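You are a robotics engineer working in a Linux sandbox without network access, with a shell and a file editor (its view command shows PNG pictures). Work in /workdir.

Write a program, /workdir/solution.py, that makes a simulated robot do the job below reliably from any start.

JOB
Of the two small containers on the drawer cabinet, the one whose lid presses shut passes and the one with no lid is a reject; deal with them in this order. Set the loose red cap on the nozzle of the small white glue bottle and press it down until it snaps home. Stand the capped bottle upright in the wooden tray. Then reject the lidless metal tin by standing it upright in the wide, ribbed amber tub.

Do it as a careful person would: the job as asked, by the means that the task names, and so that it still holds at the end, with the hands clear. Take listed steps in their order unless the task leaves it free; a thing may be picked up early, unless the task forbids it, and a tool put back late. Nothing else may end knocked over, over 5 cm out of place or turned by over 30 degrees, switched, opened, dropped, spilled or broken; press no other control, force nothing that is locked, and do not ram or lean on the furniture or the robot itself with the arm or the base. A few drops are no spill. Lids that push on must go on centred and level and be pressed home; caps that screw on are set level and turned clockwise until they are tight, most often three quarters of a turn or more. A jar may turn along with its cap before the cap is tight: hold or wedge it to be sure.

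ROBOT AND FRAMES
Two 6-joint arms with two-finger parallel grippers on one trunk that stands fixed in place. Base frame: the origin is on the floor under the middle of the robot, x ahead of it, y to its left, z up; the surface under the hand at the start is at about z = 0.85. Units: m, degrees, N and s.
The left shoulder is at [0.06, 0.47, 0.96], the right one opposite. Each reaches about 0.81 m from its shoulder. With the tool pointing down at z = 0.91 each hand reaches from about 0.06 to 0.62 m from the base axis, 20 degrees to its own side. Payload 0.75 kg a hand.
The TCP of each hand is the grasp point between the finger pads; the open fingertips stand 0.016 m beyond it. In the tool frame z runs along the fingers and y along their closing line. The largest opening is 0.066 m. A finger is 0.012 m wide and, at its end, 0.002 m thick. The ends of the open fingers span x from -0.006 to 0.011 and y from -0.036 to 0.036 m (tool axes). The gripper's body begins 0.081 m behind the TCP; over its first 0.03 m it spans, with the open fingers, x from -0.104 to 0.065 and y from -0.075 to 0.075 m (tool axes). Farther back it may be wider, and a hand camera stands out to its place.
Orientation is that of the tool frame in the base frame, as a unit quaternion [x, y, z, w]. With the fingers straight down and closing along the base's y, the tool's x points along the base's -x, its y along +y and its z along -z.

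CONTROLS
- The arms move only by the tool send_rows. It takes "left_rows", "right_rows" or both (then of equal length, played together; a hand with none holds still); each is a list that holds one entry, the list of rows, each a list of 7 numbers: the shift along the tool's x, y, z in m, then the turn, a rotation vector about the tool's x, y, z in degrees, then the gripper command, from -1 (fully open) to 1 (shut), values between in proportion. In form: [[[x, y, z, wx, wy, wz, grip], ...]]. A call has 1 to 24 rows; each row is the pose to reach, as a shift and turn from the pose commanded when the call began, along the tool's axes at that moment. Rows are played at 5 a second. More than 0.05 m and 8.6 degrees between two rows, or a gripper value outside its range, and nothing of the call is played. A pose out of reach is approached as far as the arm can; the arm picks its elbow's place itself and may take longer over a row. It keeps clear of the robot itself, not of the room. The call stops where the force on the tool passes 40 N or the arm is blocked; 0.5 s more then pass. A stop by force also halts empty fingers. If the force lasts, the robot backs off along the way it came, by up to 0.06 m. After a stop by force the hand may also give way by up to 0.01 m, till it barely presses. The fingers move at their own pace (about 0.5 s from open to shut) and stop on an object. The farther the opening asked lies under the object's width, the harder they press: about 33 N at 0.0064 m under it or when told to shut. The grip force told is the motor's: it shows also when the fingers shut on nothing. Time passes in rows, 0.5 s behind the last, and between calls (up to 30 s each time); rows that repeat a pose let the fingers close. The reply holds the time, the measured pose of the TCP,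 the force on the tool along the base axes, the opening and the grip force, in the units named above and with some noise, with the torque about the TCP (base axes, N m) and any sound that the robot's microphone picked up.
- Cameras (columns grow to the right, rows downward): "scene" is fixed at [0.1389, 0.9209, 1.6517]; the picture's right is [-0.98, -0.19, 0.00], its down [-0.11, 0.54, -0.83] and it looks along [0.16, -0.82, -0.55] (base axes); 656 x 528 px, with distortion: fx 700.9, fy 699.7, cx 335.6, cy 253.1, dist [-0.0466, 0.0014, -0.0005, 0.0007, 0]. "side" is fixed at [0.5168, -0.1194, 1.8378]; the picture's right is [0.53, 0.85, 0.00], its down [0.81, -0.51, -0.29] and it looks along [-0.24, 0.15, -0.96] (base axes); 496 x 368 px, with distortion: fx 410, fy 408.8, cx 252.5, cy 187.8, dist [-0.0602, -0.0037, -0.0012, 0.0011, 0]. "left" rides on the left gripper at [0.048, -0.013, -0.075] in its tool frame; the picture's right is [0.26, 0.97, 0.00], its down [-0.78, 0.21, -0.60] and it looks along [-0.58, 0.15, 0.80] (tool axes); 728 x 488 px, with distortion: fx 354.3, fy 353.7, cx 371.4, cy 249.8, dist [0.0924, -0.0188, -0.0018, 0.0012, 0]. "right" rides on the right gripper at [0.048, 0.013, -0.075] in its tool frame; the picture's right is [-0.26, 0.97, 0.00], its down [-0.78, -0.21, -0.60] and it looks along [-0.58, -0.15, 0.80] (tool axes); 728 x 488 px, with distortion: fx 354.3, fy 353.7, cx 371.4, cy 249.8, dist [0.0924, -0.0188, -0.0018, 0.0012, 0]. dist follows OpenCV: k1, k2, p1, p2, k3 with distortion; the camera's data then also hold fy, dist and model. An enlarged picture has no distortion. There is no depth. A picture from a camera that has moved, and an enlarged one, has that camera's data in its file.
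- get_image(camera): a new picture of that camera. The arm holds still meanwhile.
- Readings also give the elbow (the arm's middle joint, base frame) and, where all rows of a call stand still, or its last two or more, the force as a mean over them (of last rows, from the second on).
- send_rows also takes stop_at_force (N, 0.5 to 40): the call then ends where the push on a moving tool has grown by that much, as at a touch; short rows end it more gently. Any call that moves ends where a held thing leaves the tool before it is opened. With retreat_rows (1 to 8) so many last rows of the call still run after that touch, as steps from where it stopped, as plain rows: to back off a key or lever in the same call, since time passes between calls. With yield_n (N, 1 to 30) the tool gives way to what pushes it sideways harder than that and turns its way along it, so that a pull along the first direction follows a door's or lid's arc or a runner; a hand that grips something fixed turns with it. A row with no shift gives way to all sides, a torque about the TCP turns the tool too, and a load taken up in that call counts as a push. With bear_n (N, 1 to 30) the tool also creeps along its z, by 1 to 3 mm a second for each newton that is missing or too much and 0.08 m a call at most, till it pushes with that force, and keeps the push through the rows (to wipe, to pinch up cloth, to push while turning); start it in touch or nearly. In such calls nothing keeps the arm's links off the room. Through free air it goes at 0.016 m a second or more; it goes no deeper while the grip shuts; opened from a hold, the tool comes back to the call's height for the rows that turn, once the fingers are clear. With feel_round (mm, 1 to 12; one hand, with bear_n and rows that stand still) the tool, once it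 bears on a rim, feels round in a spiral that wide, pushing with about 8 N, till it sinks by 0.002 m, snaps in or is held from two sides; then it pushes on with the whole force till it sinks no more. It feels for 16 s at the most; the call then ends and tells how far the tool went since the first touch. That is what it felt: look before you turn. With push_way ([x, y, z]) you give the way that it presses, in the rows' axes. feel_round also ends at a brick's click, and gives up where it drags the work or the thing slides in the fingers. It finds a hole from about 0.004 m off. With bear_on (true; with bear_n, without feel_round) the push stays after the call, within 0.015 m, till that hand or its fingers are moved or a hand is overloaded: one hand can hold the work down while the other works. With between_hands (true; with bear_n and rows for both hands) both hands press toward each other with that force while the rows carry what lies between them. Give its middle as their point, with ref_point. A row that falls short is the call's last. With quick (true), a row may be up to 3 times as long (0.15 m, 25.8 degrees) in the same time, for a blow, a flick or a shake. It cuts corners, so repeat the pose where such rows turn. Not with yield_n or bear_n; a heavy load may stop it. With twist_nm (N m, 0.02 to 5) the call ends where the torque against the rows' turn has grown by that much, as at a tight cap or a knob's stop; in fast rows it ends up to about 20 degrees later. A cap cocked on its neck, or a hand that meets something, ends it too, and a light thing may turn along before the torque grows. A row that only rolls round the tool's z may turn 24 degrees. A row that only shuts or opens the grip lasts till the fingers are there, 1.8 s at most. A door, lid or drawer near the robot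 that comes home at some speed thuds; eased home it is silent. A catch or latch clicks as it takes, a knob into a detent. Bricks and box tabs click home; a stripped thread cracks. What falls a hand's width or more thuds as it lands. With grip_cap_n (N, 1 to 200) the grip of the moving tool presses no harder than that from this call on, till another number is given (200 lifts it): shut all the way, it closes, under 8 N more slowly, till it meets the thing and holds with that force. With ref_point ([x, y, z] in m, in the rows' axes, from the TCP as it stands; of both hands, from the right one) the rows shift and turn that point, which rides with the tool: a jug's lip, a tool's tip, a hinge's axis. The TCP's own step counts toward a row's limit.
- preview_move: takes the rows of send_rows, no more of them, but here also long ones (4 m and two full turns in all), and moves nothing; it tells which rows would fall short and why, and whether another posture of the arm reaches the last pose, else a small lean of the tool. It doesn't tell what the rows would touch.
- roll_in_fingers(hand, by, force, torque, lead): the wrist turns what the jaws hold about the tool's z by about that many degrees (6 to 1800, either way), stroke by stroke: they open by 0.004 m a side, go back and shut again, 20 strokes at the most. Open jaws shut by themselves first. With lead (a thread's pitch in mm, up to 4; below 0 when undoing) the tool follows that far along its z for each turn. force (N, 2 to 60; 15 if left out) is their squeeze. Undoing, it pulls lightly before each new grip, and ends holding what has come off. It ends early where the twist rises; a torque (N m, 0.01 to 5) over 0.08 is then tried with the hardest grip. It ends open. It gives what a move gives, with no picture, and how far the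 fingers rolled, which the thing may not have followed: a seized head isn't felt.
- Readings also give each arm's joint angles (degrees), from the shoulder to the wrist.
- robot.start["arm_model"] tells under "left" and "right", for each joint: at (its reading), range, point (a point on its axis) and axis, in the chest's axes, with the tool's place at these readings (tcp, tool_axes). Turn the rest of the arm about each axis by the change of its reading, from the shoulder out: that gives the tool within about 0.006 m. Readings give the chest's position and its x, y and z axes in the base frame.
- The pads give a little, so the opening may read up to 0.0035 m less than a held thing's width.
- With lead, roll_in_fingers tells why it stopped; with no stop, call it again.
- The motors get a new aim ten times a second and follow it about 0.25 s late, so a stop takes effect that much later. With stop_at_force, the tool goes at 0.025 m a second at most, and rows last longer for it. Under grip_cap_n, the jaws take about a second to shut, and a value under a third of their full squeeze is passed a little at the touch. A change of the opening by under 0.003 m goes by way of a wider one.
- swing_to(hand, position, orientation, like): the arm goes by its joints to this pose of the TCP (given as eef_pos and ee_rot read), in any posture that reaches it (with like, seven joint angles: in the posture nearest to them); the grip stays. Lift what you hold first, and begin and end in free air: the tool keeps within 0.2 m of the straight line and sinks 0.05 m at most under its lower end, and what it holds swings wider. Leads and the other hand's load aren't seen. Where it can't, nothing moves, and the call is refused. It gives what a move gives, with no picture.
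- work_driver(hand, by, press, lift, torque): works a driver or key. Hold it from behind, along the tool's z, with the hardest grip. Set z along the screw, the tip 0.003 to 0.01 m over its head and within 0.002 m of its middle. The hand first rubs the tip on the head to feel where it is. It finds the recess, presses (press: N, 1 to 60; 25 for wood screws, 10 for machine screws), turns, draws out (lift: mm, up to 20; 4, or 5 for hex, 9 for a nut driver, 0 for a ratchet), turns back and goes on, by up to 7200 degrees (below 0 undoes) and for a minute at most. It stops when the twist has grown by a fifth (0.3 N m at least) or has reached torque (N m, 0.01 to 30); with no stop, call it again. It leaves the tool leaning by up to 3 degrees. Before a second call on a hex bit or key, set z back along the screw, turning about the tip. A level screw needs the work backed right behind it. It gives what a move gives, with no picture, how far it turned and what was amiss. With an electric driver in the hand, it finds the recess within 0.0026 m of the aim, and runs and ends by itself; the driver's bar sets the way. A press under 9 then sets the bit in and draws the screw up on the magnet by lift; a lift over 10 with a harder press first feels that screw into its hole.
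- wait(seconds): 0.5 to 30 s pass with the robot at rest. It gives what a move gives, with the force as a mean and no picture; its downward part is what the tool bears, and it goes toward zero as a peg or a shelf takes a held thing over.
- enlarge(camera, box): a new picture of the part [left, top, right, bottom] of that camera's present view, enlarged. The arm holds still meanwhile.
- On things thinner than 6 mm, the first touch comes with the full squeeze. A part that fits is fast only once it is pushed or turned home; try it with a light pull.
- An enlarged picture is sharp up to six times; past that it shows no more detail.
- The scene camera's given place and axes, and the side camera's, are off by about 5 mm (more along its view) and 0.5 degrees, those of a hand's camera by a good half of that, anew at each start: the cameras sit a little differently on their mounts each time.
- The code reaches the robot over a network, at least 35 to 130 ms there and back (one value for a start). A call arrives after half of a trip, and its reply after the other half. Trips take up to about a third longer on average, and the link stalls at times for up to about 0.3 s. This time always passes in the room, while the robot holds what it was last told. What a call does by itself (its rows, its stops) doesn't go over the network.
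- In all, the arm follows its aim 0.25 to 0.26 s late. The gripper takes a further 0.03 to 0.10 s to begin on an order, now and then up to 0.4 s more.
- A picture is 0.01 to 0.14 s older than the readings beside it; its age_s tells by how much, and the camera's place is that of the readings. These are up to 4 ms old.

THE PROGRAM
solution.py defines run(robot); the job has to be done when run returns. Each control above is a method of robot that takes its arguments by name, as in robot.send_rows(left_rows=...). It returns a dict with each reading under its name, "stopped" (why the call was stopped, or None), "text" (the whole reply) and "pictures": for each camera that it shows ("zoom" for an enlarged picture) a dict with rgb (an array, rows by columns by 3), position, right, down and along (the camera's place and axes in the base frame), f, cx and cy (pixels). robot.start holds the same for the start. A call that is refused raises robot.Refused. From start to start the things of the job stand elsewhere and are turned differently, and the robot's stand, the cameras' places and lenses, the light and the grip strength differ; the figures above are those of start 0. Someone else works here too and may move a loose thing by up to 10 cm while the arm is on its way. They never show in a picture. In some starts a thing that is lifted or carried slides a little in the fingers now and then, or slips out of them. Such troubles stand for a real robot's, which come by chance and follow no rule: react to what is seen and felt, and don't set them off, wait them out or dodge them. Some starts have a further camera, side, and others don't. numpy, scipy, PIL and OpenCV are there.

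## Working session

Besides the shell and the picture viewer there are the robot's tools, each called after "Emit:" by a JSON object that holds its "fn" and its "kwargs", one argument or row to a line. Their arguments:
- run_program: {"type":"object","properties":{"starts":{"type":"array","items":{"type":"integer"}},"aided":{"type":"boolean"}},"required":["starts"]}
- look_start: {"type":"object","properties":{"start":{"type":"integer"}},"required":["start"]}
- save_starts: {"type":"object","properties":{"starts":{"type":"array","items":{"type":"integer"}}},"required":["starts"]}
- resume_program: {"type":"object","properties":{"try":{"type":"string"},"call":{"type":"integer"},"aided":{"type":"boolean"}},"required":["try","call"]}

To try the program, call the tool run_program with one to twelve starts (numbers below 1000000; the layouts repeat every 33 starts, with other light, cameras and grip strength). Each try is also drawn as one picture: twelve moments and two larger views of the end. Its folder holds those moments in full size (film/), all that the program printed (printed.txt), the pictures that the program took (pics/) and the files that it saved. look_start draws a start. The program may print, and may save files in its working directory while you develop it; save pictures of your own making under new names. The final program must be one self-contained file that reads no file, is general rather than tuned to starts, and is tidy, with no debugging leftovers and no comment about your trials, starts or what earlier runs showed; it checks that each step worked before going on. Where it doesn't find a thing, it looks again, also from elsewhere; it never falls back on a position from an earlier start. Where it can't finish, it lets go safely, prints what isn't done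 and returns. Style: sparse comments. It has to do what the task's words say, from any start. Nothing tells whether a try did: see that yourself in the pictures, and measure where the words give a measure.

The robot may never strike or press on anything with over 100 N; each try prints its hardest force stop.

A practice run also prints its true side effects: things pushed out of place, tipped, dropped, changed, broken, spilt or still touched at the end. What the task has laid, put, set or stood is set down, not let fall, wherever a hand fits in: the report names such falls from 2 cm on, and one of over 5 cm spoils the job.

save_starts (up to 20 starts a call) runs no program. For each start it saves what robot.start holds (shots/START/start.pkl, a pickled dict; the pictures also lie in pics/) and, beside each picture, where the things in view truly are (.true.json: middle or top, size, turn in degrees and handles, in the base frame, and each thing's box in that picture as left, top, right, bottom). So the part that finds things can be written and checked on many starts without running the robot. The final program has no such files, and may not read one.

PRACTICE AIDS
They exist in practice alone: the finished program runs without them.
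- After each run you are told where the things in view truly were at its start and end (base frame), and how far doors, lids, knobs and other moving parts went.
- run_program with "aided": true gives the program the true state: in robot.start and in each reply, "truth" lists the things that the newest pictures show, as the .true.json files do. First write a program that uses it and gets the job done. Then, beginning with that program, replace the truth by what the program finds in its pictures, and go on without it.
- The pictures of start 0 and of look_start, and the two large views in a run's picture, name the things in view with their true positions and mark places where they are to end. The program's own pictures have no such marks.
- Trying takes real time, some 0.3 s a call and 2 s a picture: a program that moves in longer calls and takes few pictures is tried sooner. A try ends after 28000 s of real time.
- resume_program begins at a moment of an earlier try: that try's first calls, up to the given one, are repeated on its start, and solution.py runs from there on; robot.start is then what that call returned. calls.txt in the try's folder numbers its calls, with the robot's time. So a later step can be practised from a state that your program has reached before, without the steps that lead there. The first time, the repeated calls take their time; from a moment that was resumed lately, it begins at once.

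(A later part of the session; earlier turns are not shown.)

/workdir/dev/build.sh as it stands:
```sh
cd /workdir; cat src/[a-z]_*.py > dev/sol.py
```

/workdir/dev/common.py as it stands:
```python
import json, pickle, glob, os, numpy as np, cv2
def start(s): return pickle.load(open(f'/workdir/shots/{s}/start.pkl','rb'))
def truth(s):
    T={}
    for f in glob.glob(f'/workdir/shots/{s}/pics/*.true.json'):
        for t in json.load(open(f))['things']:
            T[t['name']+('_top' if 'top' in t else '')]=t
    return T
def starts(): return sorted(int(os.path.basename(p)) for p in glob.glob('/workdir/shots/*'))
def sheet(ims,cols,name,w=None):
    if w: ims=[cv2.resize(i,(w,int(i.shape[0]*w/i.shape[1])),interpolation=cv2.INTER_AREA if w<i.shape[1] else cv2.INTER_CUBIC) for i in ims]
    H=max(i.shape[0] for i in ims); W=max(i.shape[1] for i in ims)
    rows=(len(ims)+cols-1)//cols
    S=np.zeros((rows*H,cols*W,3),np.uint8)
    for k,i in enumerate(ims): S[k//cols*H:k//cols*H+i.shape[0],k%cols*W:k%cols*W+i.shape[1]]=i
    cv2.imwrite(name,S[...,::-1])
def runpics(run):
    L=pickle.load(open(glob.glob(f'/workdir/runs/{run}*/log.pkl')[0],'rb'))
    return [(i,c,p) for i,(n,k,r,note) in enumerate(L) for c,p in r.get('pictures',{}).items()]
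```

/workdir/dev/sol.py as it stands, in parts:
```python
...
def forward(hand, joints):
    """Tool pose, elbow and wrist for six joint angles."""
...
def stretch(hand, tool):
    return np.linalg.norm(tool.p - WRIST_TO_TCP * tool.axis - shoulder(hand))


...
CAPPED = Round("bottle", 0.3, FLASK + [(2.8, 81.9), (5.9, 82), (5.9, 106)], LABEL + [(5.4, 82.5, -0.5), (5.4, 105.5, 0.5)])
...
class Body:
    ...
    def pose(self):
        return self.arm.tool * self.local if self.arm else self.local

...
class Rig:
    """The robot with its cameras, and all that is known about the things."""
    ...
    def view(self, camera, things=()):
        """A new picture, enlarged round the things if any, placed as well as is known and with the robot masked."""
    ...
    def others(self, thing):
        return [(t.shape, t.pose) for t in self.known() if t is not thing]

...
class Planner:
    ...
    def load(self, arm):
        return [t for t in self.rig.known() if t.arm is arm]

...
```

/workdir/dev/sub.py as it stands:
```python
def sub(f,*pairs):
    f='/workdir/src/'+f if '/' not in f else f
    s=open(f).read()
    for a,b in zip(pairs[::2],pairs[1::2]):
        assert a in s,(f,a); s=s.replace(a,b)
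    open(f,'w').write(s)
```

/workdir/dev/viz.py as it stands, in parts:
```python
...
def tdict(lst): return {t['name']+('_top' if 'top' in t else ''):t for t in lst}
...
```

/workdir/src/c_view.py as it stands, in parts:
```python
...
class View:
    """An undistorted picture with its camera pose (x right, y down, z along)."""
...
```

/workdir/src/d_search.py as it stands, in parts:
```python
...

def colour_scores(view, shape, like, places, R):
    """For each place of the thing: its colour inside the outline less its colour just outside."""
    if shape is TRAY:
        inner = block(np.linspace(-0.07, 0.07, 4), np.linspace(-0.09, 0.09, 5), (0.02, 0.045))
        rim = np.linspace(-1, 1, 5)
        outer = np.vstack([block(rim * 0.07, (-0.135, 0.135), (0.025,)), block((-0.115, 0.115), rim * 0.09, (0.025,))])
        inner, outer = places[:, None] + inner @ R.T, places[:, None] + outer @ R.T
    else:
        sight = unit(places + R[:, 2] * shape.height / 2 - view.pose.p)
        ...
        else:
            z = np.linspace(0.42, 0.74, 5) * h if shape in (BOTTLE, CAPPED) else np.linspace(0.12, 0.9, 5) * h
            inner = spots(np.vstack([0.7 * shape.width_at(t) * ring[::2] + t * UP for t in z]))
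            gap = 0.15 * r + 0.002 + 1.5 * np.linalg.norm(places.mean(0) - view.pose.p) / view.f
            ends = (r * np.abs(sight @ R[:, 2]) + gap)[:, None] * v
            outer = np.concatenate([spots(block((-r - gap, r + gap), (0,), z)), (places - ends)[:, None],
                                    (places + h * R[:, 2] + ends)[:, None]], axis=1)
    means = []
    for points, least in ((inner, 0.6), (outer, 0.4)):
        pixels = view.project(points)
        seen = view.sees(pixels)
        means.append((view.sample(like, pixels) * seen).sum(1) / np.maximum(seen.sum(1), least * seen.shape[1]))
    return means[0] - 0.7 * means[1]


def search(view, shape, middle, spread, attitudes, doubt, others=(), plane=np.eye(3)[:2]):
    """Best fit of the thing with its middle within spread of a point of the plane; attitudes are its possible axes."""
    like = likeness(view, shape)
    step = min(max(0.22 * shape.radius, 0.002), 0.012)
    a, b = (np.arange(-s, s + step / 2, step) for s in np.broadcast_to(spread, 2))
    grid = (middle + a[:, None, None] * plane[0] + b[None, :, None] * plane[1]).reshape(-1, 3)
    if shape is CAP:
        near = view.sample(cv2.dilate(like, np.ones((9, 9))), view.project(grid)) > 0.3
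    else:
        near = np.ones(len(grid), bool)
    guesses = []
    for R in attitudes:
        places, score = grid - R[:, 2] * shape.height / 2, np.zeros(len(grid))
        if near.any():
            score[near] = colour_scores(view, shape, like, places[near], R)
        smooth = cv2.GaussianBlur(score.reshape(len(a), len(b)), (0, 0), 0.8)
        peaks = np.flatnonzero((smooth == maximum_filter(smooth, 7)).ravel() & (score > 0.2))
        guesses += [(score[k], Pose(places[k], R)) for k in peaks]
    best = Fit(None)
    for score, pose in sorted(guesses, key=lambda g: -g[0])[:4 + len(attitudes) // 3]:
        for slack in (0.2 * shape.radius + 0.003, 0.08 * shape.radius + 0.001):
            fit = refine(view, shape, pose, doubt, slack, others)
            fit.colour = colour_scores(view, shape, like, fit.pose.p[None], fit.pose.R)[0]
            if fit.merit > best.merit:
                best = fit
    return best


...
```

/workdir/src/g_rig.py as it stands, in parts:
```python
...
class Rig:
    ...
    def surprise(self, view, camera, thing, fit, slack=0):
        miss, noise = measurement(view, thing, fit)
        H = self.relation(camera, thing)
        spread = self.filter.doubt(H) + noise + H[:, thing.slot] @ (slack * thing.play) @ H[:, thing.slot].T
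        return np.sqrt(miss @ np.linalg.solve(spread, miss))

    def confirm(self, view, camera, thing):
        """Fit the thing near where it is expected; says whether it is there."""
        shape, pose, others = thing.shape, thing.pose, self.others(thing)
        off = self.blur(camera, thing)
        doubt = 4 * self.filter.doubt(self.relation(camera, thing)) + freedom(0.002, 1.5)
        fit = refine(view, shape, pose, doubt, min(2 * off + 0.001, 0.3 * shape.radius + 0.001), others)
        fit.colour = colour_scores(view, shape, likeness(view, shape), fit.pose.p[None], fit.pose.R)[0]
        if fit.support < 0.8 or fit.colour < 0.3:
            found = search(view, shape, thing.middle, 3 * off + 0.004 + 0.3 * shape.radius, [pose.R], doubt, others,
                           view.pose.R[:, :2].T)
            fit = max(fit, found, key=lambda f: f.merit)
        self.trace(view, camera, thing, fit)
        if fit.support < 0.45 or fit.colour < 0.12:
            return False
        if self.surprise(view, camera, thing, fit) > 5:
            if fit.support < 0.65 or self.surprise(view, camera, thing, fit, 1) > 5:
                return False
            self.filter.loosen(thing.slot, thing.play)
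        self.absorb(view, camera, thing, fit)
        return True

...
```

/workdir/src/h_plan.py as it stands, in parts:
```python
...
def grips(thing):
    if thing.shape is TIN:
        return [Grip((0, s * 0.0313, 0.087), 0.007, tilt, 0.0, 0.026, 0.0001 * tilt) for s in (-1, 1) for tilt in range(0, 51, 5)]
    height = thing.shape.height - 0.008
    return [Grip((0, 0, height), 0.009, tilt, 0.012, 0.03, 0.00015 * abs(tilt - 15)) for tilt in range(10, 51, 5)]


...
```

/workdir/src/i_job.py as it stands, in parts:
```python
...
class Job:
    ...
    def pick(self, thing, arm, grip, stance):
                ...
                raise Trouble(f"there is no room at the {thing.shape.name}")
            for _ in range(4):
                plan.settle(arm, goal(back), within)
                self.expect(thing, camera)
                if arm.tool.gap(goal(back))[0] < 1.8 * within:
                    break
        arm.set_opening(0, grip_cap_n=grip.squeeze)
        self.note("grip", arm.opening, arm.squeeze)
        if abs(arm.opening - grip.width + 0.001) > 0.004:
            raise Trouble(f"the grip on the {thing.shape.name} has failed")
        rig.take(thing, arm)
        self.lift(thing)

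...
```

View /workdir/v/a.png

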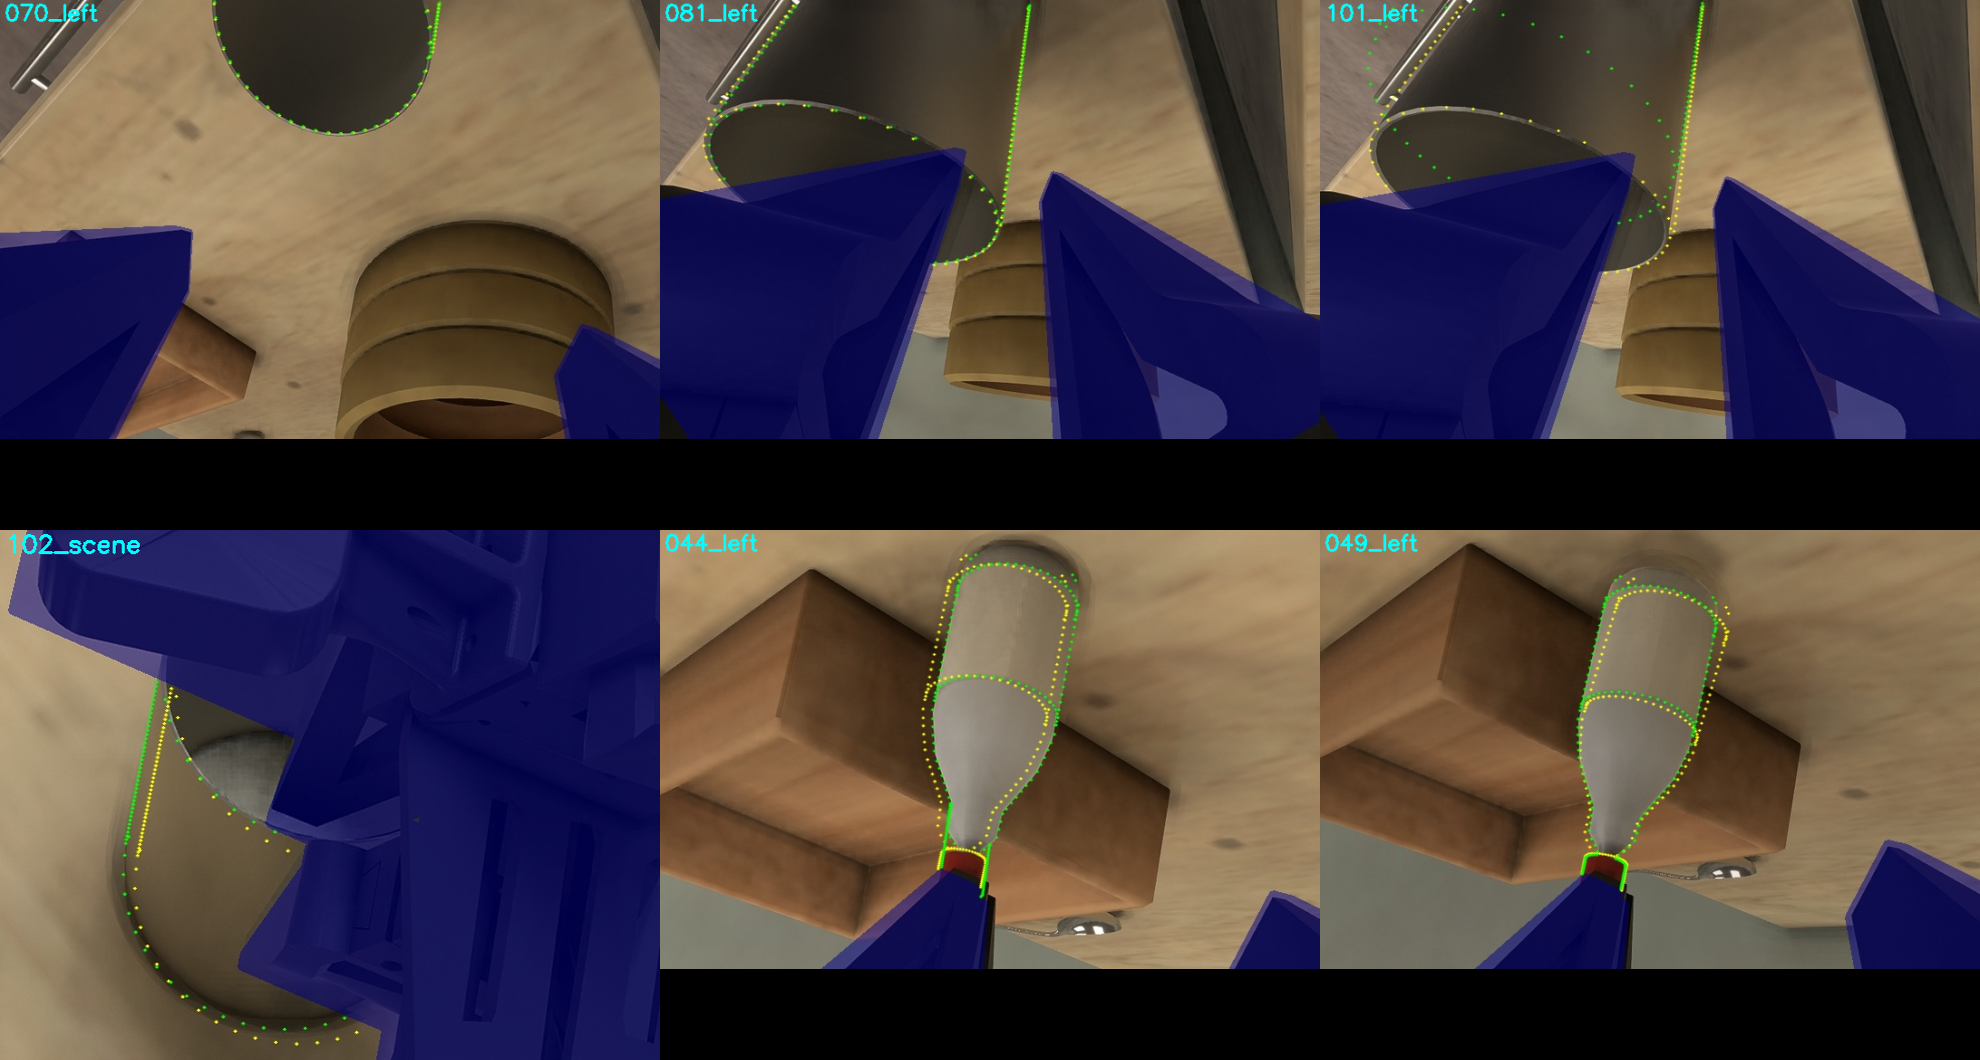

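```bash
cd /workdir/dev && python - <<'E'
from sub import sub
sub('d_search.py','def colour_scores(view, shape, like, places, R):','def colour_scores(view, shape, like, places, R, least=0.6):',
'for points, least in ((inner, 0.6), (outer, 0.4)):','for points, share in ((inner, least), (outer, 0.4)):','least * seen.shape[1]','share * seen.shape[1]')
sub('g_rig.py','''fit.pose.p[None], fit.pose.R)[0]
        if fit.support < 0.8 or fit.colour < 0.3:
''','''fit.pose.p[None], fit.pose.R, 0.1)[0]
        sure = fit.support > 0.75 and self.surprise(view, camera, thing, fit) < 3
        if not sure:
''','''        if fit.support < 0.45 or fit.colour < 0.12:
''','''        if not sure and (fit.support < 0.45 or fit.colour < 0.12):
''')
sub('h_plan.py','0.007, tilt, 0.0, 0.026','0.007, tilt, 0.004, 0.026')
sub('i_job.py','if abs(arm.opening - grip.width + 0.001) > 0.004:','if not max(grip.width - 0.005, 0.0012) < arm.opening < grip.width + 0.004:')
E
sh build.sh
```

```text
(no output)
```

Emit:
{"fn": "run_program", "kwargs": {
  "starts": [15,1,2,3],
  "aided": true
}}

```text
start 15: the program ran to its end; ended at 204 s after 108 calls; force stops 1, the hardest at 40 N; side effects: none; picture: runs/012_start15/film.png
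truly, at the start (base frame, m): labelled thin-glue bottle middle [0.37, -0.089, 0.902], turned 34.0 degrees; wooden tray top [0.417, -0.24, 0.858], turned 88.0 degrees; swab tin middle [0.305, 0.155, 0.9], turned -109.0 degrees; wax tub top [0.547, 0.061, 0.862], turned -65.0 degrees; nozzle cap middle [0.297, 0.0, 0.862], turned 90.0 degrees; wooden tray middle [0.417, -0.24, 0.875], turned 90.0 degrees; amber glue tub middle [0.547, 0.061, 0.907], turned -65.0 degrees; lid middle [0.48, 0.42, 1.033], turned -100.0 degrees; top abrasives cabinet drawer middle [0.471, -0.08, 0.719], slid to 0.0 (shut 0.0, open 0.385); wood-glue bottle middle [0.48, 0.42, 0.944], turned -100.0 degrees
truly, at the end (base frame, m): labelled thin-glue bottle middle [0.418, -0.236, 0.91], turned 13.0 degrees; wooden tray top [0.417, -0.24, 0.858], turned 88.0 degrees; swab tin middle [0.525, 0.059, 0.912], turned -109.0 degrees; wax tub top [0.547, 0.061, 0.862], turned -65.0 degrees; nozzle cap middle [0.418, -0.236, 0.953], turned 59.0 degrees; wooden tray middle [0.417, -0.24, 0.875], turned 90.0 degrees; lid middle [0.48, 0.42, 1.033], turned -100.0 degrees; wood-glue bottle middle [0.48, 0.42, 0.944], turned -100.0 degrees
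truly, parts that move: top abrasives cabinet drawer slides from 0 (shut) to 385 (open) mm: 0 at the start, 0 to 0 on the way, 0 at the end; second abrasives cabinet drawer slides from 0 (shut) to 385 (open) mm: 0 at the start, 0 to 0 on the way, 0 at the end
[36] SOUND snap
[87] STOPPED stopped in row 6 (left hand): the force on the tool passed its limit at 40 N (the readings are from after the stop); the commanded pose is now the measured one
[88] Trouble: stopped in row 6 (left hand): the force on the tool passed its limit at 40 N (the readings are from after the stop); the commanded pose is now the measured one

start 1: the program ran to its end; ended at 103 s after 68 calls; force stops 0; side effects: spare thin glue/cap is still touched; picture: runs/012_start1/film.png
truly, at the start (base frame, m): labelled thin-glue bottle middle [0.346, 0.005, 0.902], turned 37.0 degrees; wooden tray top [0.534, -0.19, 0.858], turned 88.0 degrees; swab tin middle [0.413, 0.187, 0.9], turned -149.0 degrees; wax tub top [0.652, 0.137, 0.862], turned -167.0 degrees; nozzle cap middle [0.414, 0.05, 0.862], turned 90.0 degrees; wooden tray middle [0.534, -0.19, 0.875], turned 90.0 degrees; lid middle [0.48, 0.47, 1.033], turned -100.0 degrees; amber glue tub middle [0.652, 0.137, 0.907], turned -167.0 degrees; top abrasives cabinet drawer middle [0.471, -0.03, 0.719], slid to 0.0 (shut 0.0, open 0.385); wood-glue bottle middle [0.48, 0.47, 0.944], turned -100.0 degrees
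truly, at the end (base frame, m): labelled thin-glue bottle middle [0.349, 0.005, 0.956], turned 38.0 degrees; wooden tray top [0.534, -0.19, 0.858], turned 88.0 degrees; swab tin middle [0.413, 0.187, 0.9], turned -149.0 degrees; wax tub top [0.652, 0.137, 0.862], turned -167.0 degrees; nozzle cap middle [0.348, 0.005, 0.999], turned 113.0 degrees; wooden tray middle [0.534, -0.19, 0.875], turned 90.0 degrees; top abrasives cabinet drawer middle [0.471, -0.03, 0.719], slid to 0.0 (shut 0.0, open 0.385); amber glue tub middle [0.652, 0.137, 0.907], turned -167.0 degrees
truly, parts that move: top abrasives cabinet drawer slides from 0 (shut) to 385 (open) mm: 0 at the start, 0 to 0 on the way, 0 at the end; second abrasives cabinet drawer slides from 0 (shut) to 385 (open) mm: 0 at the start, 0 to 0 on the way, 0 at the end
[45] SOUND snap
[55] Trouble: there is no way into the tray
[57] Trouble: there is no way into the tray
[58] Trouble: there is no way into the tray
[59] Trouble: there is no way into the tray
[60] Trouble: there is no way into the tray
[61] Trouble: there is no way into the tray
[62] Trouble: there is no way into the tray
[63] Trouble: there is no way into the tray
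[64] Trouble: there is no way into the tray
[65] Trouble: there is no way into the tray
[66] Trouble: there is no way into the tray
[67] Trouble: there is no way into the tray
[68] Trouble: there is no way into the tray
[68] Not done: the bottle is not in the tray
[68] Not done: the tin is not in the tub

start 2: the program ran to its end; ended at 234 s after 122 calls; force stops 0; side effects: none; picture: runs/012_start2/film.png
truly, at the start (base frame, m): labelled thin-glue bottle middle [0.463, -0.1, 0.902], turned 21.0 degrees; wooden tray top [0.414, -0.24, 0.858], turned 88.0 degrees; swab tin middle [0.346, 0.097, 0.9], turned 68.0 degrees; wax tub top [0.506, 0.078, 0.862], turned 88.0 degrees; nozzle cap middle [0.294, 0.0, 0.862], turned 90.0 degrees; wooden tray middle [0.414, -0.24, 0.875], turned 90.0 degrees; amber glue tub middle [0.506, 0.078, 0.907], turned 88.0 degrees; lid middle [0.48, 0.42, 1.033], turned -100.0 degrees; teaspoon middle [0.614, -0.33, 0.857], turned 90.0 degrees; wood-glue bottle middle [0.48, 0.42, 0.944], turned -100.0 degrees; top abrasives cabinet drawer middle [0.471, -0.08, 0.719], slid to 0.0 (shut 0.0, open 0.385)
truly, at the end (base frame, m): labelled thin-glue bottle middle [0.422, -0.236, 0.91], turned 12.0 degrees; wooden tray top [0.414, -0.24, 0.858], turned 88.0 degrees; swab tin middle [0.509, 0.06, 0.912], turned 78.0 degrees; wax tub top [0.507, 0.076, 0.862], turned 88.0 degrees; nozzle cap middle [0.422, -0.236, 0.953], turned 57.0 degrees; wooden tray middle [0.414, -0.24, 0.875], turned 90.0 degrees; lid middle [0.48, 0.42, 1.033], turned -100.0 degrees; wood-glue bottle middle [0.48, 0.42, 0.944], turned -100.0 degrees; amber glue tub middle [0.507, 0.076, 0.907], turned 88.0 degrees
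truly, parts that move: top abrasives cabinet drawer slides from 0 (shut) to 385 (open) mm: 0 at the start, 0 to 0 on the way, 0 at the end; second abrasives cabinet drawer slides from 0 (shut) to 385 (open) mm: 0 at the start, 0 to 0 on the way, 0 at the end
[36] Trouble: the cap has missed the nozzle
[60] SOUND snap

start 3: the program ran to its end; ended at 195 s after 101 calls; force stops 0; side effects: none; picture: runs/012_start3/film.png
truly, at the start (base frame, m): labelled thin-glue bottle middle [0.465, -0.032, 0.902], turned 42.0 degrees; wooden tray top [0.427, -0.19, 0.858], turned 88.0 degrees; swab tin middle [0.312, 0.154, 0.9], turned 20.0 degrees; wax tub top [0.538, 0.137, 0.862], turned 155.0 degrees; nozzle cap middle [0.307, 0.05, 0.862], turned 90.0 degrees; wooden tray middle [0.427, -0.19, 0.875], turned 90.0 degrees; amber glue tub middle [0.538, 0.137, 0.907], turned 155.0 degrees; lid middle [0.48, 0.47, 1.033], turned -100.0 degrees; wood-glue bottle middle [0.48, 0.47, 0.944], turned -100.0 degrees; top abrasives cabinet drawer middle [0.471, -0.03, 0.719], slid to 0.0 (shut 0.0, open 0.385)
truly, at the end (base frame, m): labelled thin-glue bottle middle [0.434, -0.183, 0.91], turned 33.0 degrees; wooden tray top [0.427, -0.19, 0.858], turned 88.0 degrees; swab tin middle [0.538, 0.126, 0.912], turned 41.0 degrees; wax tub top [0.539, 0.136, 0.862], turned 155.0 degrees; nozzle cap middle [0.434, -0.183, 0.953], turned 61.0 degrees; wooden tray middle [0.427, -0.19, 0.875], turned 90.0 degrees; wood-glue bottle middle [0.48, 0.47, 0.944], turned -100.0 degrees
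truly, parts that move: top abrasives cabinet drawer slides from 0 (shut) to 385 (open) mm: 0 at the start, 0 to 0 on the way, 0 at the end
[40] SOUND snap
```

```bash
cd /workdir && cat > dev/lg.sh <<'E'
# lg.sh RUN from to : log lines between call numbers
f=$(ls -d /workdir/runs/$1* | tail -1)/log.txt
awk -v a=$2 -v b=$3 '{ if (match($0,/\[[0-9]+\]/)) n=substr($0,RSTART+1,RLENGTH-2)+0; if (n>=a && n<=b) print }' $f | sed 's/  */ /g' | cut -c1-${4:-135}
E
sh dev/lg.sh 012_start15 72 108; echo; sh dev/lg.sh 012_start2 22 62
```

```text
 [74] left f370 tin s0.92 c0.62 v0.61 miss [-0.1 -0.5 -0.7] [ 0.4 0.3 -0. ] z0.7
[75] grip 0.0032 33.3
 [77] left f373 tin s0.74 c0.77 v0.45 miss [-3.6 1.3 2.3] [-3.7 5.7 0.1] z2.7
[77] << pick tin None tub[3.5 1.8 0.3] tray[0.9 1.8 0. ] tin[-1.1 -0.2 -3.5] bottle[0.7 1.7 1. ]
[77] >> set_down tin t=52
[77] set_down 0.0138
 [80] left f369 tin s0.89 c0.82 v0.50 miss [ 3. -0.3 2.6] [-2.5 -2.7 -0. ] z5.2
 [81] left f354 tin s0.86 c0.87 v0.51 miss [ 0. -0. -0.1] [ 0.1 -0. 0. ] z0.0
 [82] scene f1924 tub s0.77 c0.99 v0.90 miss [-3. -1.7 2.4] [0. 0.2 0. ] z1.8
 [84] left f386 tin s0.91 c0.83 v0.50 miss [-0. 0.1 0.6] [0.1 0. 0. ] z0.7
 [86] left f388 tin s0.82 c0.73 v0.51 miss [ 0.1 -0. 0.7] [-0. -0.3 -0. ] z0.8
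[87] STOPPED stopped in row 6 (left hand): the force on the tool passed its limit at 40 N (the readings are from after the stop); the c
[88] Trouble: stopped in row 6 (left hand): the force on the tool passed its limit at 40 N (the readings are from after the stop); the 
[88] >> recover t=55
 [89] left f389 tin s0.96 c0.48 v0.52 miss [ 0.2 -0.1 1.1] [-0.4 -0.4 0. ] z1.6
[90] << recover None tub[1.8 1.3 0.4] tray[0.1 1.7 0. ] tin[-0.5 2.4 -2.5] bottle[0.4 1.5 1. ]
[90] >> set_down tin t=55
[90] set_down 0.0118
 [92] left f390 tin s0.93 c0.94 v0.52 miss [ 0.2 -0.1 -0.1] [ 0.1 -0.1 0. ] z0.3
 [93] left f354 tray s0.69 c0.95 v0.26 miss [ 4.6 -8.1 -9.8] [-0.3 -2.4 0.6] z0.6
 [93] left f354 tin s0.93 c0.94 v0.51 miss [ 0.2 -0.1 -0.1] [ 0.1 -0. 0. ] z0.2
 [94] scene f1935 tub s0.77 c0.96 v0.87 miss [-1.6 -0.7 3. ] [0. 0.2 0. ] z1.3
 [96] left f391 tin s0.91 c0.94 v0.52 miss [ 0.1 -0. -0.1] [ 0. -0. 0.] z0.2
 [98] left f392 tin s0.88 c0.71 v0.52 miss [ 0.2 -0.2 0.4] [-0.3 -0.3 -0. ] z0.8
[99] down 0.004 [ 0.8 -0.6 -0.9] [ 19.5 -15.4 9.6]
[99] >> release tin t=58
[101] << release tin None tub[1. 1.1 0.4] tray[-0.3 1.7 0. ] tin[-2.1 2.3 0.1] bottle[0.2 1.5 1. ]
[101] << set_down tin None tub[1. 1.1 0.4] tray[-0.3 1.7 0. ] tin[-2.1 2.3 0.1] bottle[0.2 1.5 1. ]
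 [102] side f3082 tin s0.88 c0.99 v0.82 miss [ 3.1 -0.8 -0.1] [ 1.9 -1.3 -0. ] z2.7
 [105] scene f1946 tub s0.72 c0.75 v0.99 miss [-1.1 -0.1 3.1] [0. 0.3 0. ] z0.9
 [106] scene f2019 tray s0.61 c0.66 v1.00 miss [ 0.3 -3.4 -5.6] [0.9 0.1 0. ] z0.6
 [107] scene f4024 tin s0.88 c0.61 v1.00 miss [-0.8 0.9 3.3] [-0.4 0.3 0. ] z1.1
 [108] scene f4247 bottle s0.72 c0.73 v1.00 miss [2. 7.2 9.7] [0.3 0.2 0. ] z1.1

 [22] left f354 tub s0.74 c1.00 v0.47 miss [ 5.2 -0.3 0.5] [ 0.7 -1.2 -0. ] z0.5
 [22] left f354 tray s0.61 c0.82 v0.81 miss [ -6. -1.3 -11.1] [ 1.6 -2.1 0.1] z1.1
 [22] left f354 bottle s0.88 c1.00 v1.00 miss [-8.9 -9.7 5.8] [-0.1 0.3 0. ] z4.7
 [22] left f354 cap s0.42 c0.35 v0.84 miss [ -1.6 7.5 -10.5] [ 3.7 -1.1 -0.1] z5.0
 [23] right f1470 cap s0.91 c0.87 v1.00 miss [ 0.2 0.3 -0.3] [ -1.1 0.8 -15.5] z1.1
 [24] scene f3883 bottle s0.78 c1.00 v1.00 miss [-3.8 -0.3 11.2] [ 0. -0. -0.] z4.1
 [25] left f885 bottle s0.88 c1.00 v1.00 miss [0.4 0.1 0.1] [-0.1 0.1 0. ] z0.5
 [25] left f885 cap s0.48 c0.53 v0.71 miss [ 9.6 -9. -17. ] [1.6 0.5 0. ] z6.7
 [26] right f1032 bottle s0.93 c1.00 v0.60 miss [-1.9 -1.1 6.8] [ 0.8 0.1 -0. ] z2.8
[26] seat [ -1.7 -4.3 140.5]
 [32] right f1482 cap s0.88 c0.88 v1.00 miss [ 0.1 0.1 -0.1] [ -0.4 0.3 -10.9] z0.5
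 [33] scene f4144 bottle s0.75 c1.00 v0.85 miss [-0.3 1.5 4.6] [ 3.8 -0.5 -0. ] z5.4
 [33] scene f4144 cap s0.93 c1.00 v0.32 miss [ -2.5 -10.7 -19.1] [-2.8 -0. 0.1] z1.0
 [34] left f1143 bottle s0.84 c1.00 v1.00 miss [0.3 0.3 0. ] [0. 0.1 0. ] z0.7
 [34] left f1143 cap s0.91 c0.83 v0.36 miss [ 10.8 -10.5 -7.8] [ 0. -2.3 -2.3] z2.0
 [35] right f829 bottle s0.86 c1.00 v0.75 miss [-1.8 -1.2 2.2] [ 0.6 0.1 -0. ] z2.1
[35] seat [ -0.3 0.8 105.4]
[36] press 0.094 [ 0.6 0.7 99.3] [6.6 6.3 3.4] 
[36] Trouble: the cap has missed the nozzle
[36] >> recover t=26
 [37] right f1482 cap s0.90 c0.88 v1.00 miss [-0.1 -0. 0.1] [ 0.4 -0.4 1.6] z0.5
[38] << recover None tub[3.3 1.2 0.3] tray[ 8.6 2.8 -0.1] tin[3.1 2. 0.1] bottle[ 3.6 5.8 -0.6] cap[ 4.6 5.1 -0.9]
[38] >> cap_bottle t=27
 [41] right f354 tub s0.73 c0.85 v0.26 miss [-0.2 4.2 5.4] [ 0.5 -0.5 -0. ] z2.1
 [41] right f354 bottle s0.94 c1.00 v0.57 miss [-2. -2.1 0.5] [-0. 0.1 0. ] z1.8
 [41] right f354 cap s0.86 c0.91 v1.00 miss [ 0.4 0.1 -1.4] [ 1.1 -1. -1.9] z2.8
 [43] left f354 tub s0.65 c0.78 v0.31 miss [ 3.3 0.7 -3.3] [-0.3 0.2 -0. ] z0.3
 [43] left f354 tray s0.54 c0.70 v0.77 miss [-2.5 2.8 2. ] [ 0.1 -2.2 0.6] z0.7
 [43] left f354 bottle s0.86 c0.94 v1.00 miss [-0.7 0.5 1. ] [-0.1 -0.1 0. ] z0.3
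 [43] left f354 cap s0.98 c0.97 v0.47 miss [ 14. -15.3 -1.8] [-2.1 -3.6 -0.5] z1.0
 [44] right f1482 cap s0.90 c0.88 v1.00 miss [ 0.4 0.3 -1.2] [ -0.7 0.1 -25.5] z3.0
 [45] scene f4144 bottle s0.76 c1.00 v1.00 miss [0.5 4.1 7.6] [-0. 0.2 0. ] z1.0
 [45] scene f4144 cap s0.91 c0.67 v0.24 miss [ -2.6 -14. -21.8] [-3.4 -0.1 -0. ] z1.2
 [46] left f726 bottle s0.88 c0.94 v1.00 miss [0.1 0.5 0.3] [0.2 0.2 0. ] z0.8
 [46] left f726 cap s0.98 c1.00 v0.43 miss [ 7.5 -8.7 -0.7] [-0.2 -2. -0.9] z1.1
 [47] right f1020 bottle s0.95 c1.00 v0.55 miss [-0.8 -0.6 1.1] [ 0.1 -0.1 -0. ] z1.0
[47] seat [ -0.8 0.2 136. ]
 [53] right f1483 cap s0.92 c0.88 v1.00 miss [ 0.2 0.2 -0.8] [ 0. -0. -21.4] z2.5
 [54] scene f4144 bottle s0.75 c0.99 v0.86 miss [0.2 1.8 3.7] [ 3.6 -0.4 -0. ] z5.0
 [54] scene f4144 cap s0.87 c1.00 v0.27 miss [ -1.3 -8. -13.4] [-3.2 -0.3 -0. ] z0.5
 [55] left f862 bottle s0.86 c1.00 v1.00 miss [-0.2 0.2 0.1] [0. 0.3 0. ] z0.4
 [55] left f862 cap s0.98 c1.00 v0.38 miss [ 6.7 -6.8 -1. ] [-0.6 -2.1 -0.6] z1.1
 [56] right f862 bottle s0.80 c1.00 v0.74 miss [-0.7 -0.5 0.9] [-0.3 0.9 0. ] z1.6
[56] seat [ -0.5 1. 109.3]
[57] press 0.094 [ 0.1 0.1 92.8] [8.7 8.8 2.7] 
[58] press 0.084 [-0.1 -0.4 82.8] [-0.2 -0.9 -2.8] 
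[59] press 0.079 [ 0.6 -0.2 81.8] [-5.9 -6.6 -3.2] 
[60] SOUND snap
[60] press 0.075 [ 1. 0.9 80.8] [3.4 3.4 3.1] snap
 [61] right f1483 cap s0.87 c0.88 v1.00 miss [ 0.4 0.3 -0.9] [ -0.1 0.4 -21.6] z2.1
 [62] scene f4144 bottle s0.74 c0.80 v0.77 miss [1.5 3.7 3.7] [ 2.9 -0.2 -0. ] z4.7
 [62] scene f4144 cap s0.74 c1.00 v0.31 miss [ -2.7 -16.7 -25.9] [10.6 -1.6 0.1] z0.8
```

```bash
cd /workdir/dev && cat >> viz.py <<'E'
def getlog(run):
    L=pickle.load(open(sorted(glob.glob(f'/workdir/runs/{run}*/log.pkl'))[-1],'rb'))
    for n,k,o,_ in L:
        for p in (o.get('pictures') or {}).values():
            if 'jpg' in p: p['rgb']=cv2.imdecode(p['jpg'],cv2.IMREAD_COLOR)
    return L
def pic(L,i): return list(L[i][2]['pictures'].values())[0]
E
python - <<'E'
from viz import *
L=getlog('012_start2'); ims=[]
for i in (34,55,33,35):
    im=pic(L,i)['rgb']; r=im.astype(int); m=(r[...,0]>1.9*r[...,1])&(r[...,0]>60); ys,xs=np.nonzero(m); cx,cy=int(np.median(xs)),int(np.median(ys)); print(im.shape,cx,cy)
    im=np.pad(im,((200,200),(200,200),(0,0))); h=70 if i!=35 else 160
    ims.append(im[cy+200-h:cy+200+h,cx+200-h:cx+200+h])
    T=tdict(L[i][2]['truth']); print([T[n]['centre'] for n in ('nozzle cap','labelled thin-glue bottle') if n in T])
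sheet(ims,4,'../v/a.png',490)
for i in (36,37,38,41): 
    T=tdict(L[i][2].get('truth',[])); print(i,[(T[n]['centre'],T[n]['tilt']) for n in ('nozzle cap','labelled thin-glue bottle') if n in T])
L=getlog('012_start15')
for i in range(78,101):
    n,k,o,_=L[i]
    if n in('send_rows','swing_to'):
        q=np.delete(o['left_joint angles'],2); print(i,n,q,round(stretch('left',forward('left',q)[0]),3),o['left_eef_pos'],o['left_force'],o['left_wrist_torque'])
E
```

```text
(485, 728, 3) 328 372
[[0.462, -0.099, 0.97], [0.463, -0.1, 0.902]]
(485, 728, 3) 319 399
[[0.462, -0.099, 0.973], [0.463, -0.1, 0.902]]
(527, 656, 3) 274 169
[[0.462, -0.099, 0.969], [0.463, -0.1, 0.902]]
(485, 728, 3) 399 406
[[0.462, -0.099, 0.97], [0.463, -0.1, 0.902]]
36 [([0.463, -0.098, 0.963], 2), ([0.463, -0.1, 0.902], 0)]
37 [([0.463, -0.098, 0.963], 2), ([0.463, -0.1, 0.902], 0)]
38 [([0.463, -0.098, 1.004], 2), ([0.463, -0.1, 0.902], 0)]
41 [([0.461, -0.1, 1.0], 1), ([0.463, -0.1, 0.902], 0)]
78 send_rows [46.7 -8.5 99.9  2.7 63.3 -4.6] 0.433 [0.328, 0.173, 1.0774] [1.5, -3.2, 0.3] [0.43, 0.22, 0.0]
79 send_rows [40.2 37.4 35.2 -3.9 74.2 -1.1] 0.593 [0.546, 0.0764, 1.0849] [-9.8, 8.9, -12.8] [-0.15, -0.37, 0.02]
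83 send_rows [40.5 37.5 33.8 -4.4 76.4 -0.7] 0.594 [0.5414, 0.0782, 1.0896] [-24.1, 22.1, -16.2] [-0.15, -0.24, 0.04]
85 send_rows [40.7 47.6 35.5 -4.4 74.  -0.8] 0.592 [0.5531, 0.0661, 0.9712] [13.2, -11.1, 4.7] [0.22, 0.39, 0.03]
87 send_rows [40.6 47.  38.9 -4.3 71.1 -0.5] 0.588 [0.5534, 0.0661, 0.9599] [-8.6, 7.3, -4.4] [-0.4, -0.31, -0.03]
88 swing_to [40.6 47.  38.7 -4.3 71.4 -0.5] 0.589 [0.5532, 0.0664, 0.9607] [3.7, -1.5, 1.1] [0.22, 0.42, 0.01]
90 send_rows [40.4 46.  34.  -4.2 75.6 -1.2] 0.594 [0.5526, 0.069, 0.9957] [13.3, -9.6, 2.8] [0.13, 0.29, -0.02]
91 send_rows [ 38.9  36.5  35.3   0.7  78.1 -12.3] 0.593 [0.5347, 0.0843, 1.0868] [15.2, -12.1, 8.0] [0.27, 0.37, 0.03]
95 send_rows [ 38.9  37.7  35.   -0.1  77.9 -12. ] 0.593 [0.5384, 0.0837, 1.0767] [-17.6, 15.4, -13.2] [-0.29, -0.26, -0.04]
97 send_rows [ 39.   41.6  46.9  -0.1  68.  -12.4] 0.577 [0.5446, 0.0776, 0.9694] [-15.5, 12.7, -8.7] [-0.32, -0.29, 0.01]
99 send_rows [ 39.   41.5  49.1   0.   65.2 -12.4] 0.573 [0.5461, 0.0764, 0.9606] [19.5, -15.4, 9.6] [0.34, 0.78, -0.03]
100 send_rows [ 39.   41.4  49.1   0.   65.3 -12.4] 0.573 [0.5457, 0.0767, 0.9604] [-7.5, 5.5, -3.3] [-0.31, -0.26, -0.01]
```

View /workdir/v/a.png

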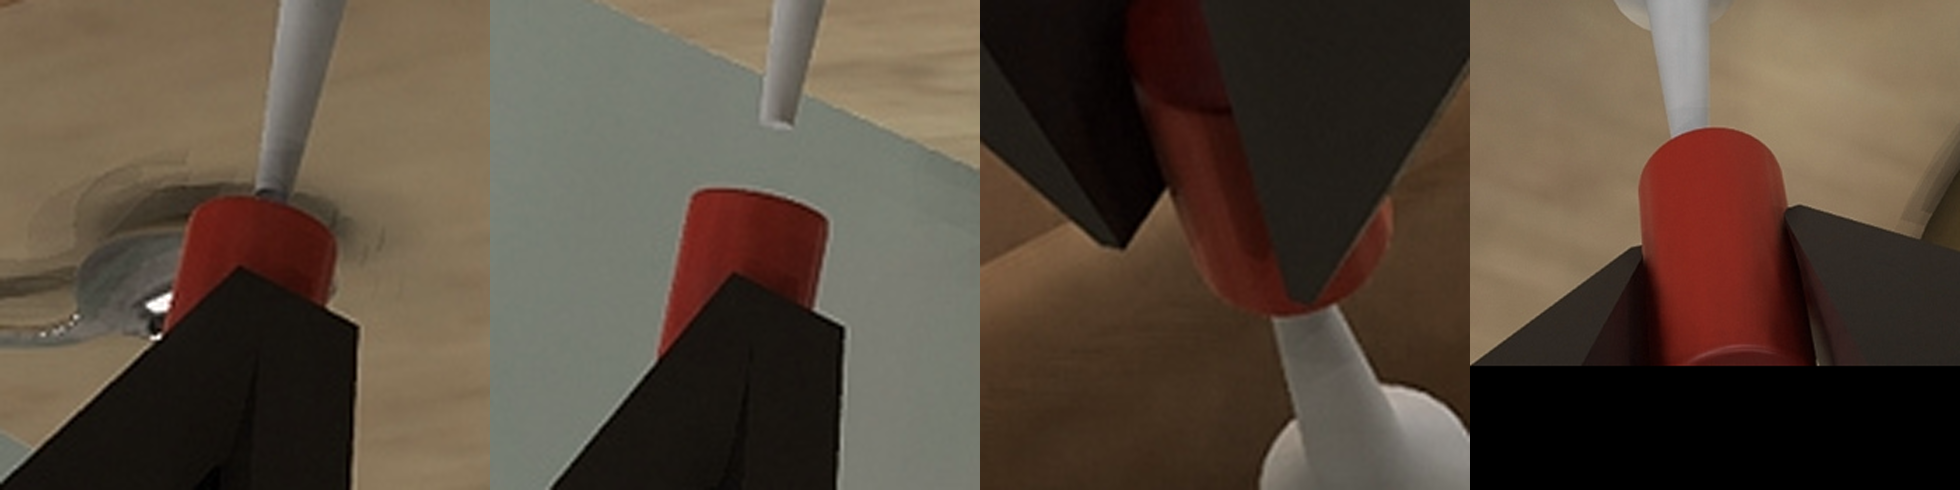

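```bash
cd /workdir/dev && python - <<'E'
from viz import *
ims=[]
for i in (34,55,33,32):
    im=cv2.imread(glob.glob(f'../runs/012_start2/tr/{i:03d}_*')[0])[...,::-1]; r=im.astype(int); m=(r[...,0]>1.9*r[...,1])&(r[...,0]>60); ys,xs=np.nonzero(m); cx,cy=int(np.median(xs)),int(np.median(ys))
    im=np.pad(im,((300,300),(300,300),(0,0))); h=50 if i!=32 else 260
    ims.append(im[cy+300-h:cy+300+h,cx+300-h:cx+300+h])
sheet(ims,4,'../v/a.png',490)
L=getlog('012_start2'); p=pic(L,55); v=View(p); print(v.f,v.pose.p,np.linalg.norm(v.pose.p-[.462,-.099,.973]), (np.array([.462,-.099,.967])-v.pose.p)@v.pose.axis)
print(p['rgb'][398,290:348].T)
E
```

```text
861.5 [0.29 0.08 1.02] 0.2478105122871102 0.2483466740243851
[[119 118 119 120 121 118 121 121 119 115 116 118 140 130 126 124 116 115 117 116 115 110 106 105 104 102 102 104 104 100  97  97  92  88  86  83  81  81  80  78  79  79  78  75  73  72  73  74  74
   75  79  76  86  83  79 134 130 122]
 [123 122 123 124 125 122 122 127 123 121 122 119 131  91  59  41  33  36  36  36  35  35  33  33  32  30  30  32  32  31  32  32  30  29  27  25  23  23  22  23  24  24  24  23  24  23  21  22  22
   23  27  27  40  40  51 119 128 123]
 [112 111 112 113 114 110 112 116 112 110 111 109 118  82  50  33  25  27  28  29  28  27  25  25  25  23  23  25  25  22  24  24  22  20  18  19  17  17  16  16  17  17  17  16  16  15  15  16  16
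   17  20  19  32  31  40 110 118 114]]
```

View /workdir/v/a.png

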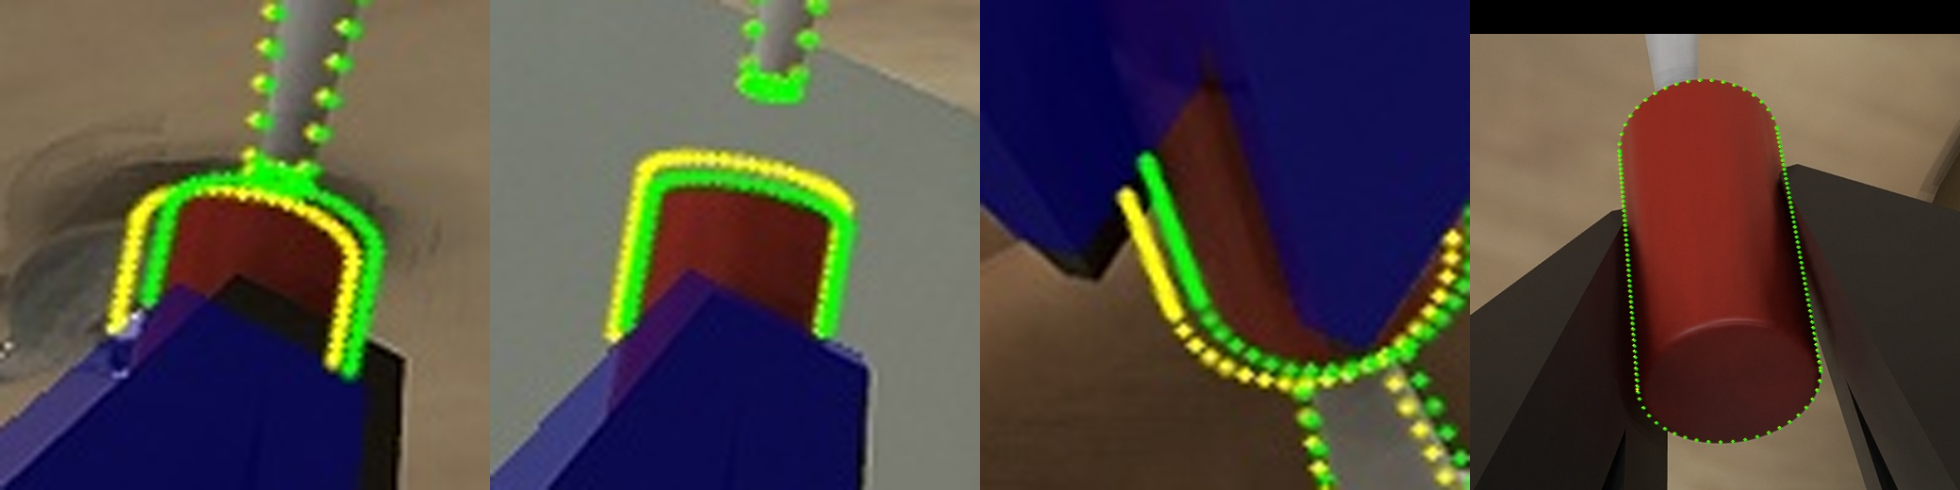

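```bash
cd /workdir/dev && cat > replay.py <<'E'
"""replay logged runs through the present code and collect views with fits"""
from viz import *; import wrap,sys,os,copy
class End(Exception): pass
class Fake:
    class Refused(Exception): pass
    def __init__(s,L): s.L=L; s.i=0; s.start=L[0][2]
    def __getattr__(s,n):
        def f(**k):
            s.i+=1
            if s.i>=len(s.L) or s.L[s.i][0]!=n: raise End()
            return s.L[s.i][2]
        return f
if __name__=='__main__':
    out=[]
    for run in sys.argv[2:]:
        L=getlog(run); r=Fake(L)
        def trace(rig,view,camera,thing,fit):
            if fit.pull is not None and fit.support>.5: out.append(dict(run=run,i=r.i,cam=camera.name,name=thing.shape.name,capped=thing.shape is CAPPED,held=bool(thing.arm),pose=fit.pose,exp=thing.pose if thing.local else None,vpose=view.pose,open=cv2.imencode('.png',view.open)[1],needs=view.needs,others=[(s.name,p) for s,p in rig.others(thing)],f=view.f,sup=fit.support,seen=fit.seen))
        sol.Rig.trace=trace
        try: sol.run(r)
        except End: pass
        print(run,r.i,len(L),len(out))
    pickle.dump(out,open(sys.argv[1],'wb'))
E
(python replay.py F1.pkl 012_start15 012_start1 | grep -v Trouble &  python replay.py F2.pkl 012_start2 012_start3 | grep -v Trouble; wait); sed -i 's|{run}\*/log.pkl.))\[-1\]|{run}*/log.pkl'"'"'),key=len)[0]|' viz.py; grep -n "def getlog" -A1 viz.py
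```

```text
012_start2 37 123 46
012_start3 16 102 70
012_start15 60 109 68
012_start1 60 109 136
55:def getlog(run):
56-    L=pickle.load(open(sorted(glob.glob(f'/workdir/runs/{run}*/log.pkl'),key=len)[0],'rb'))
```

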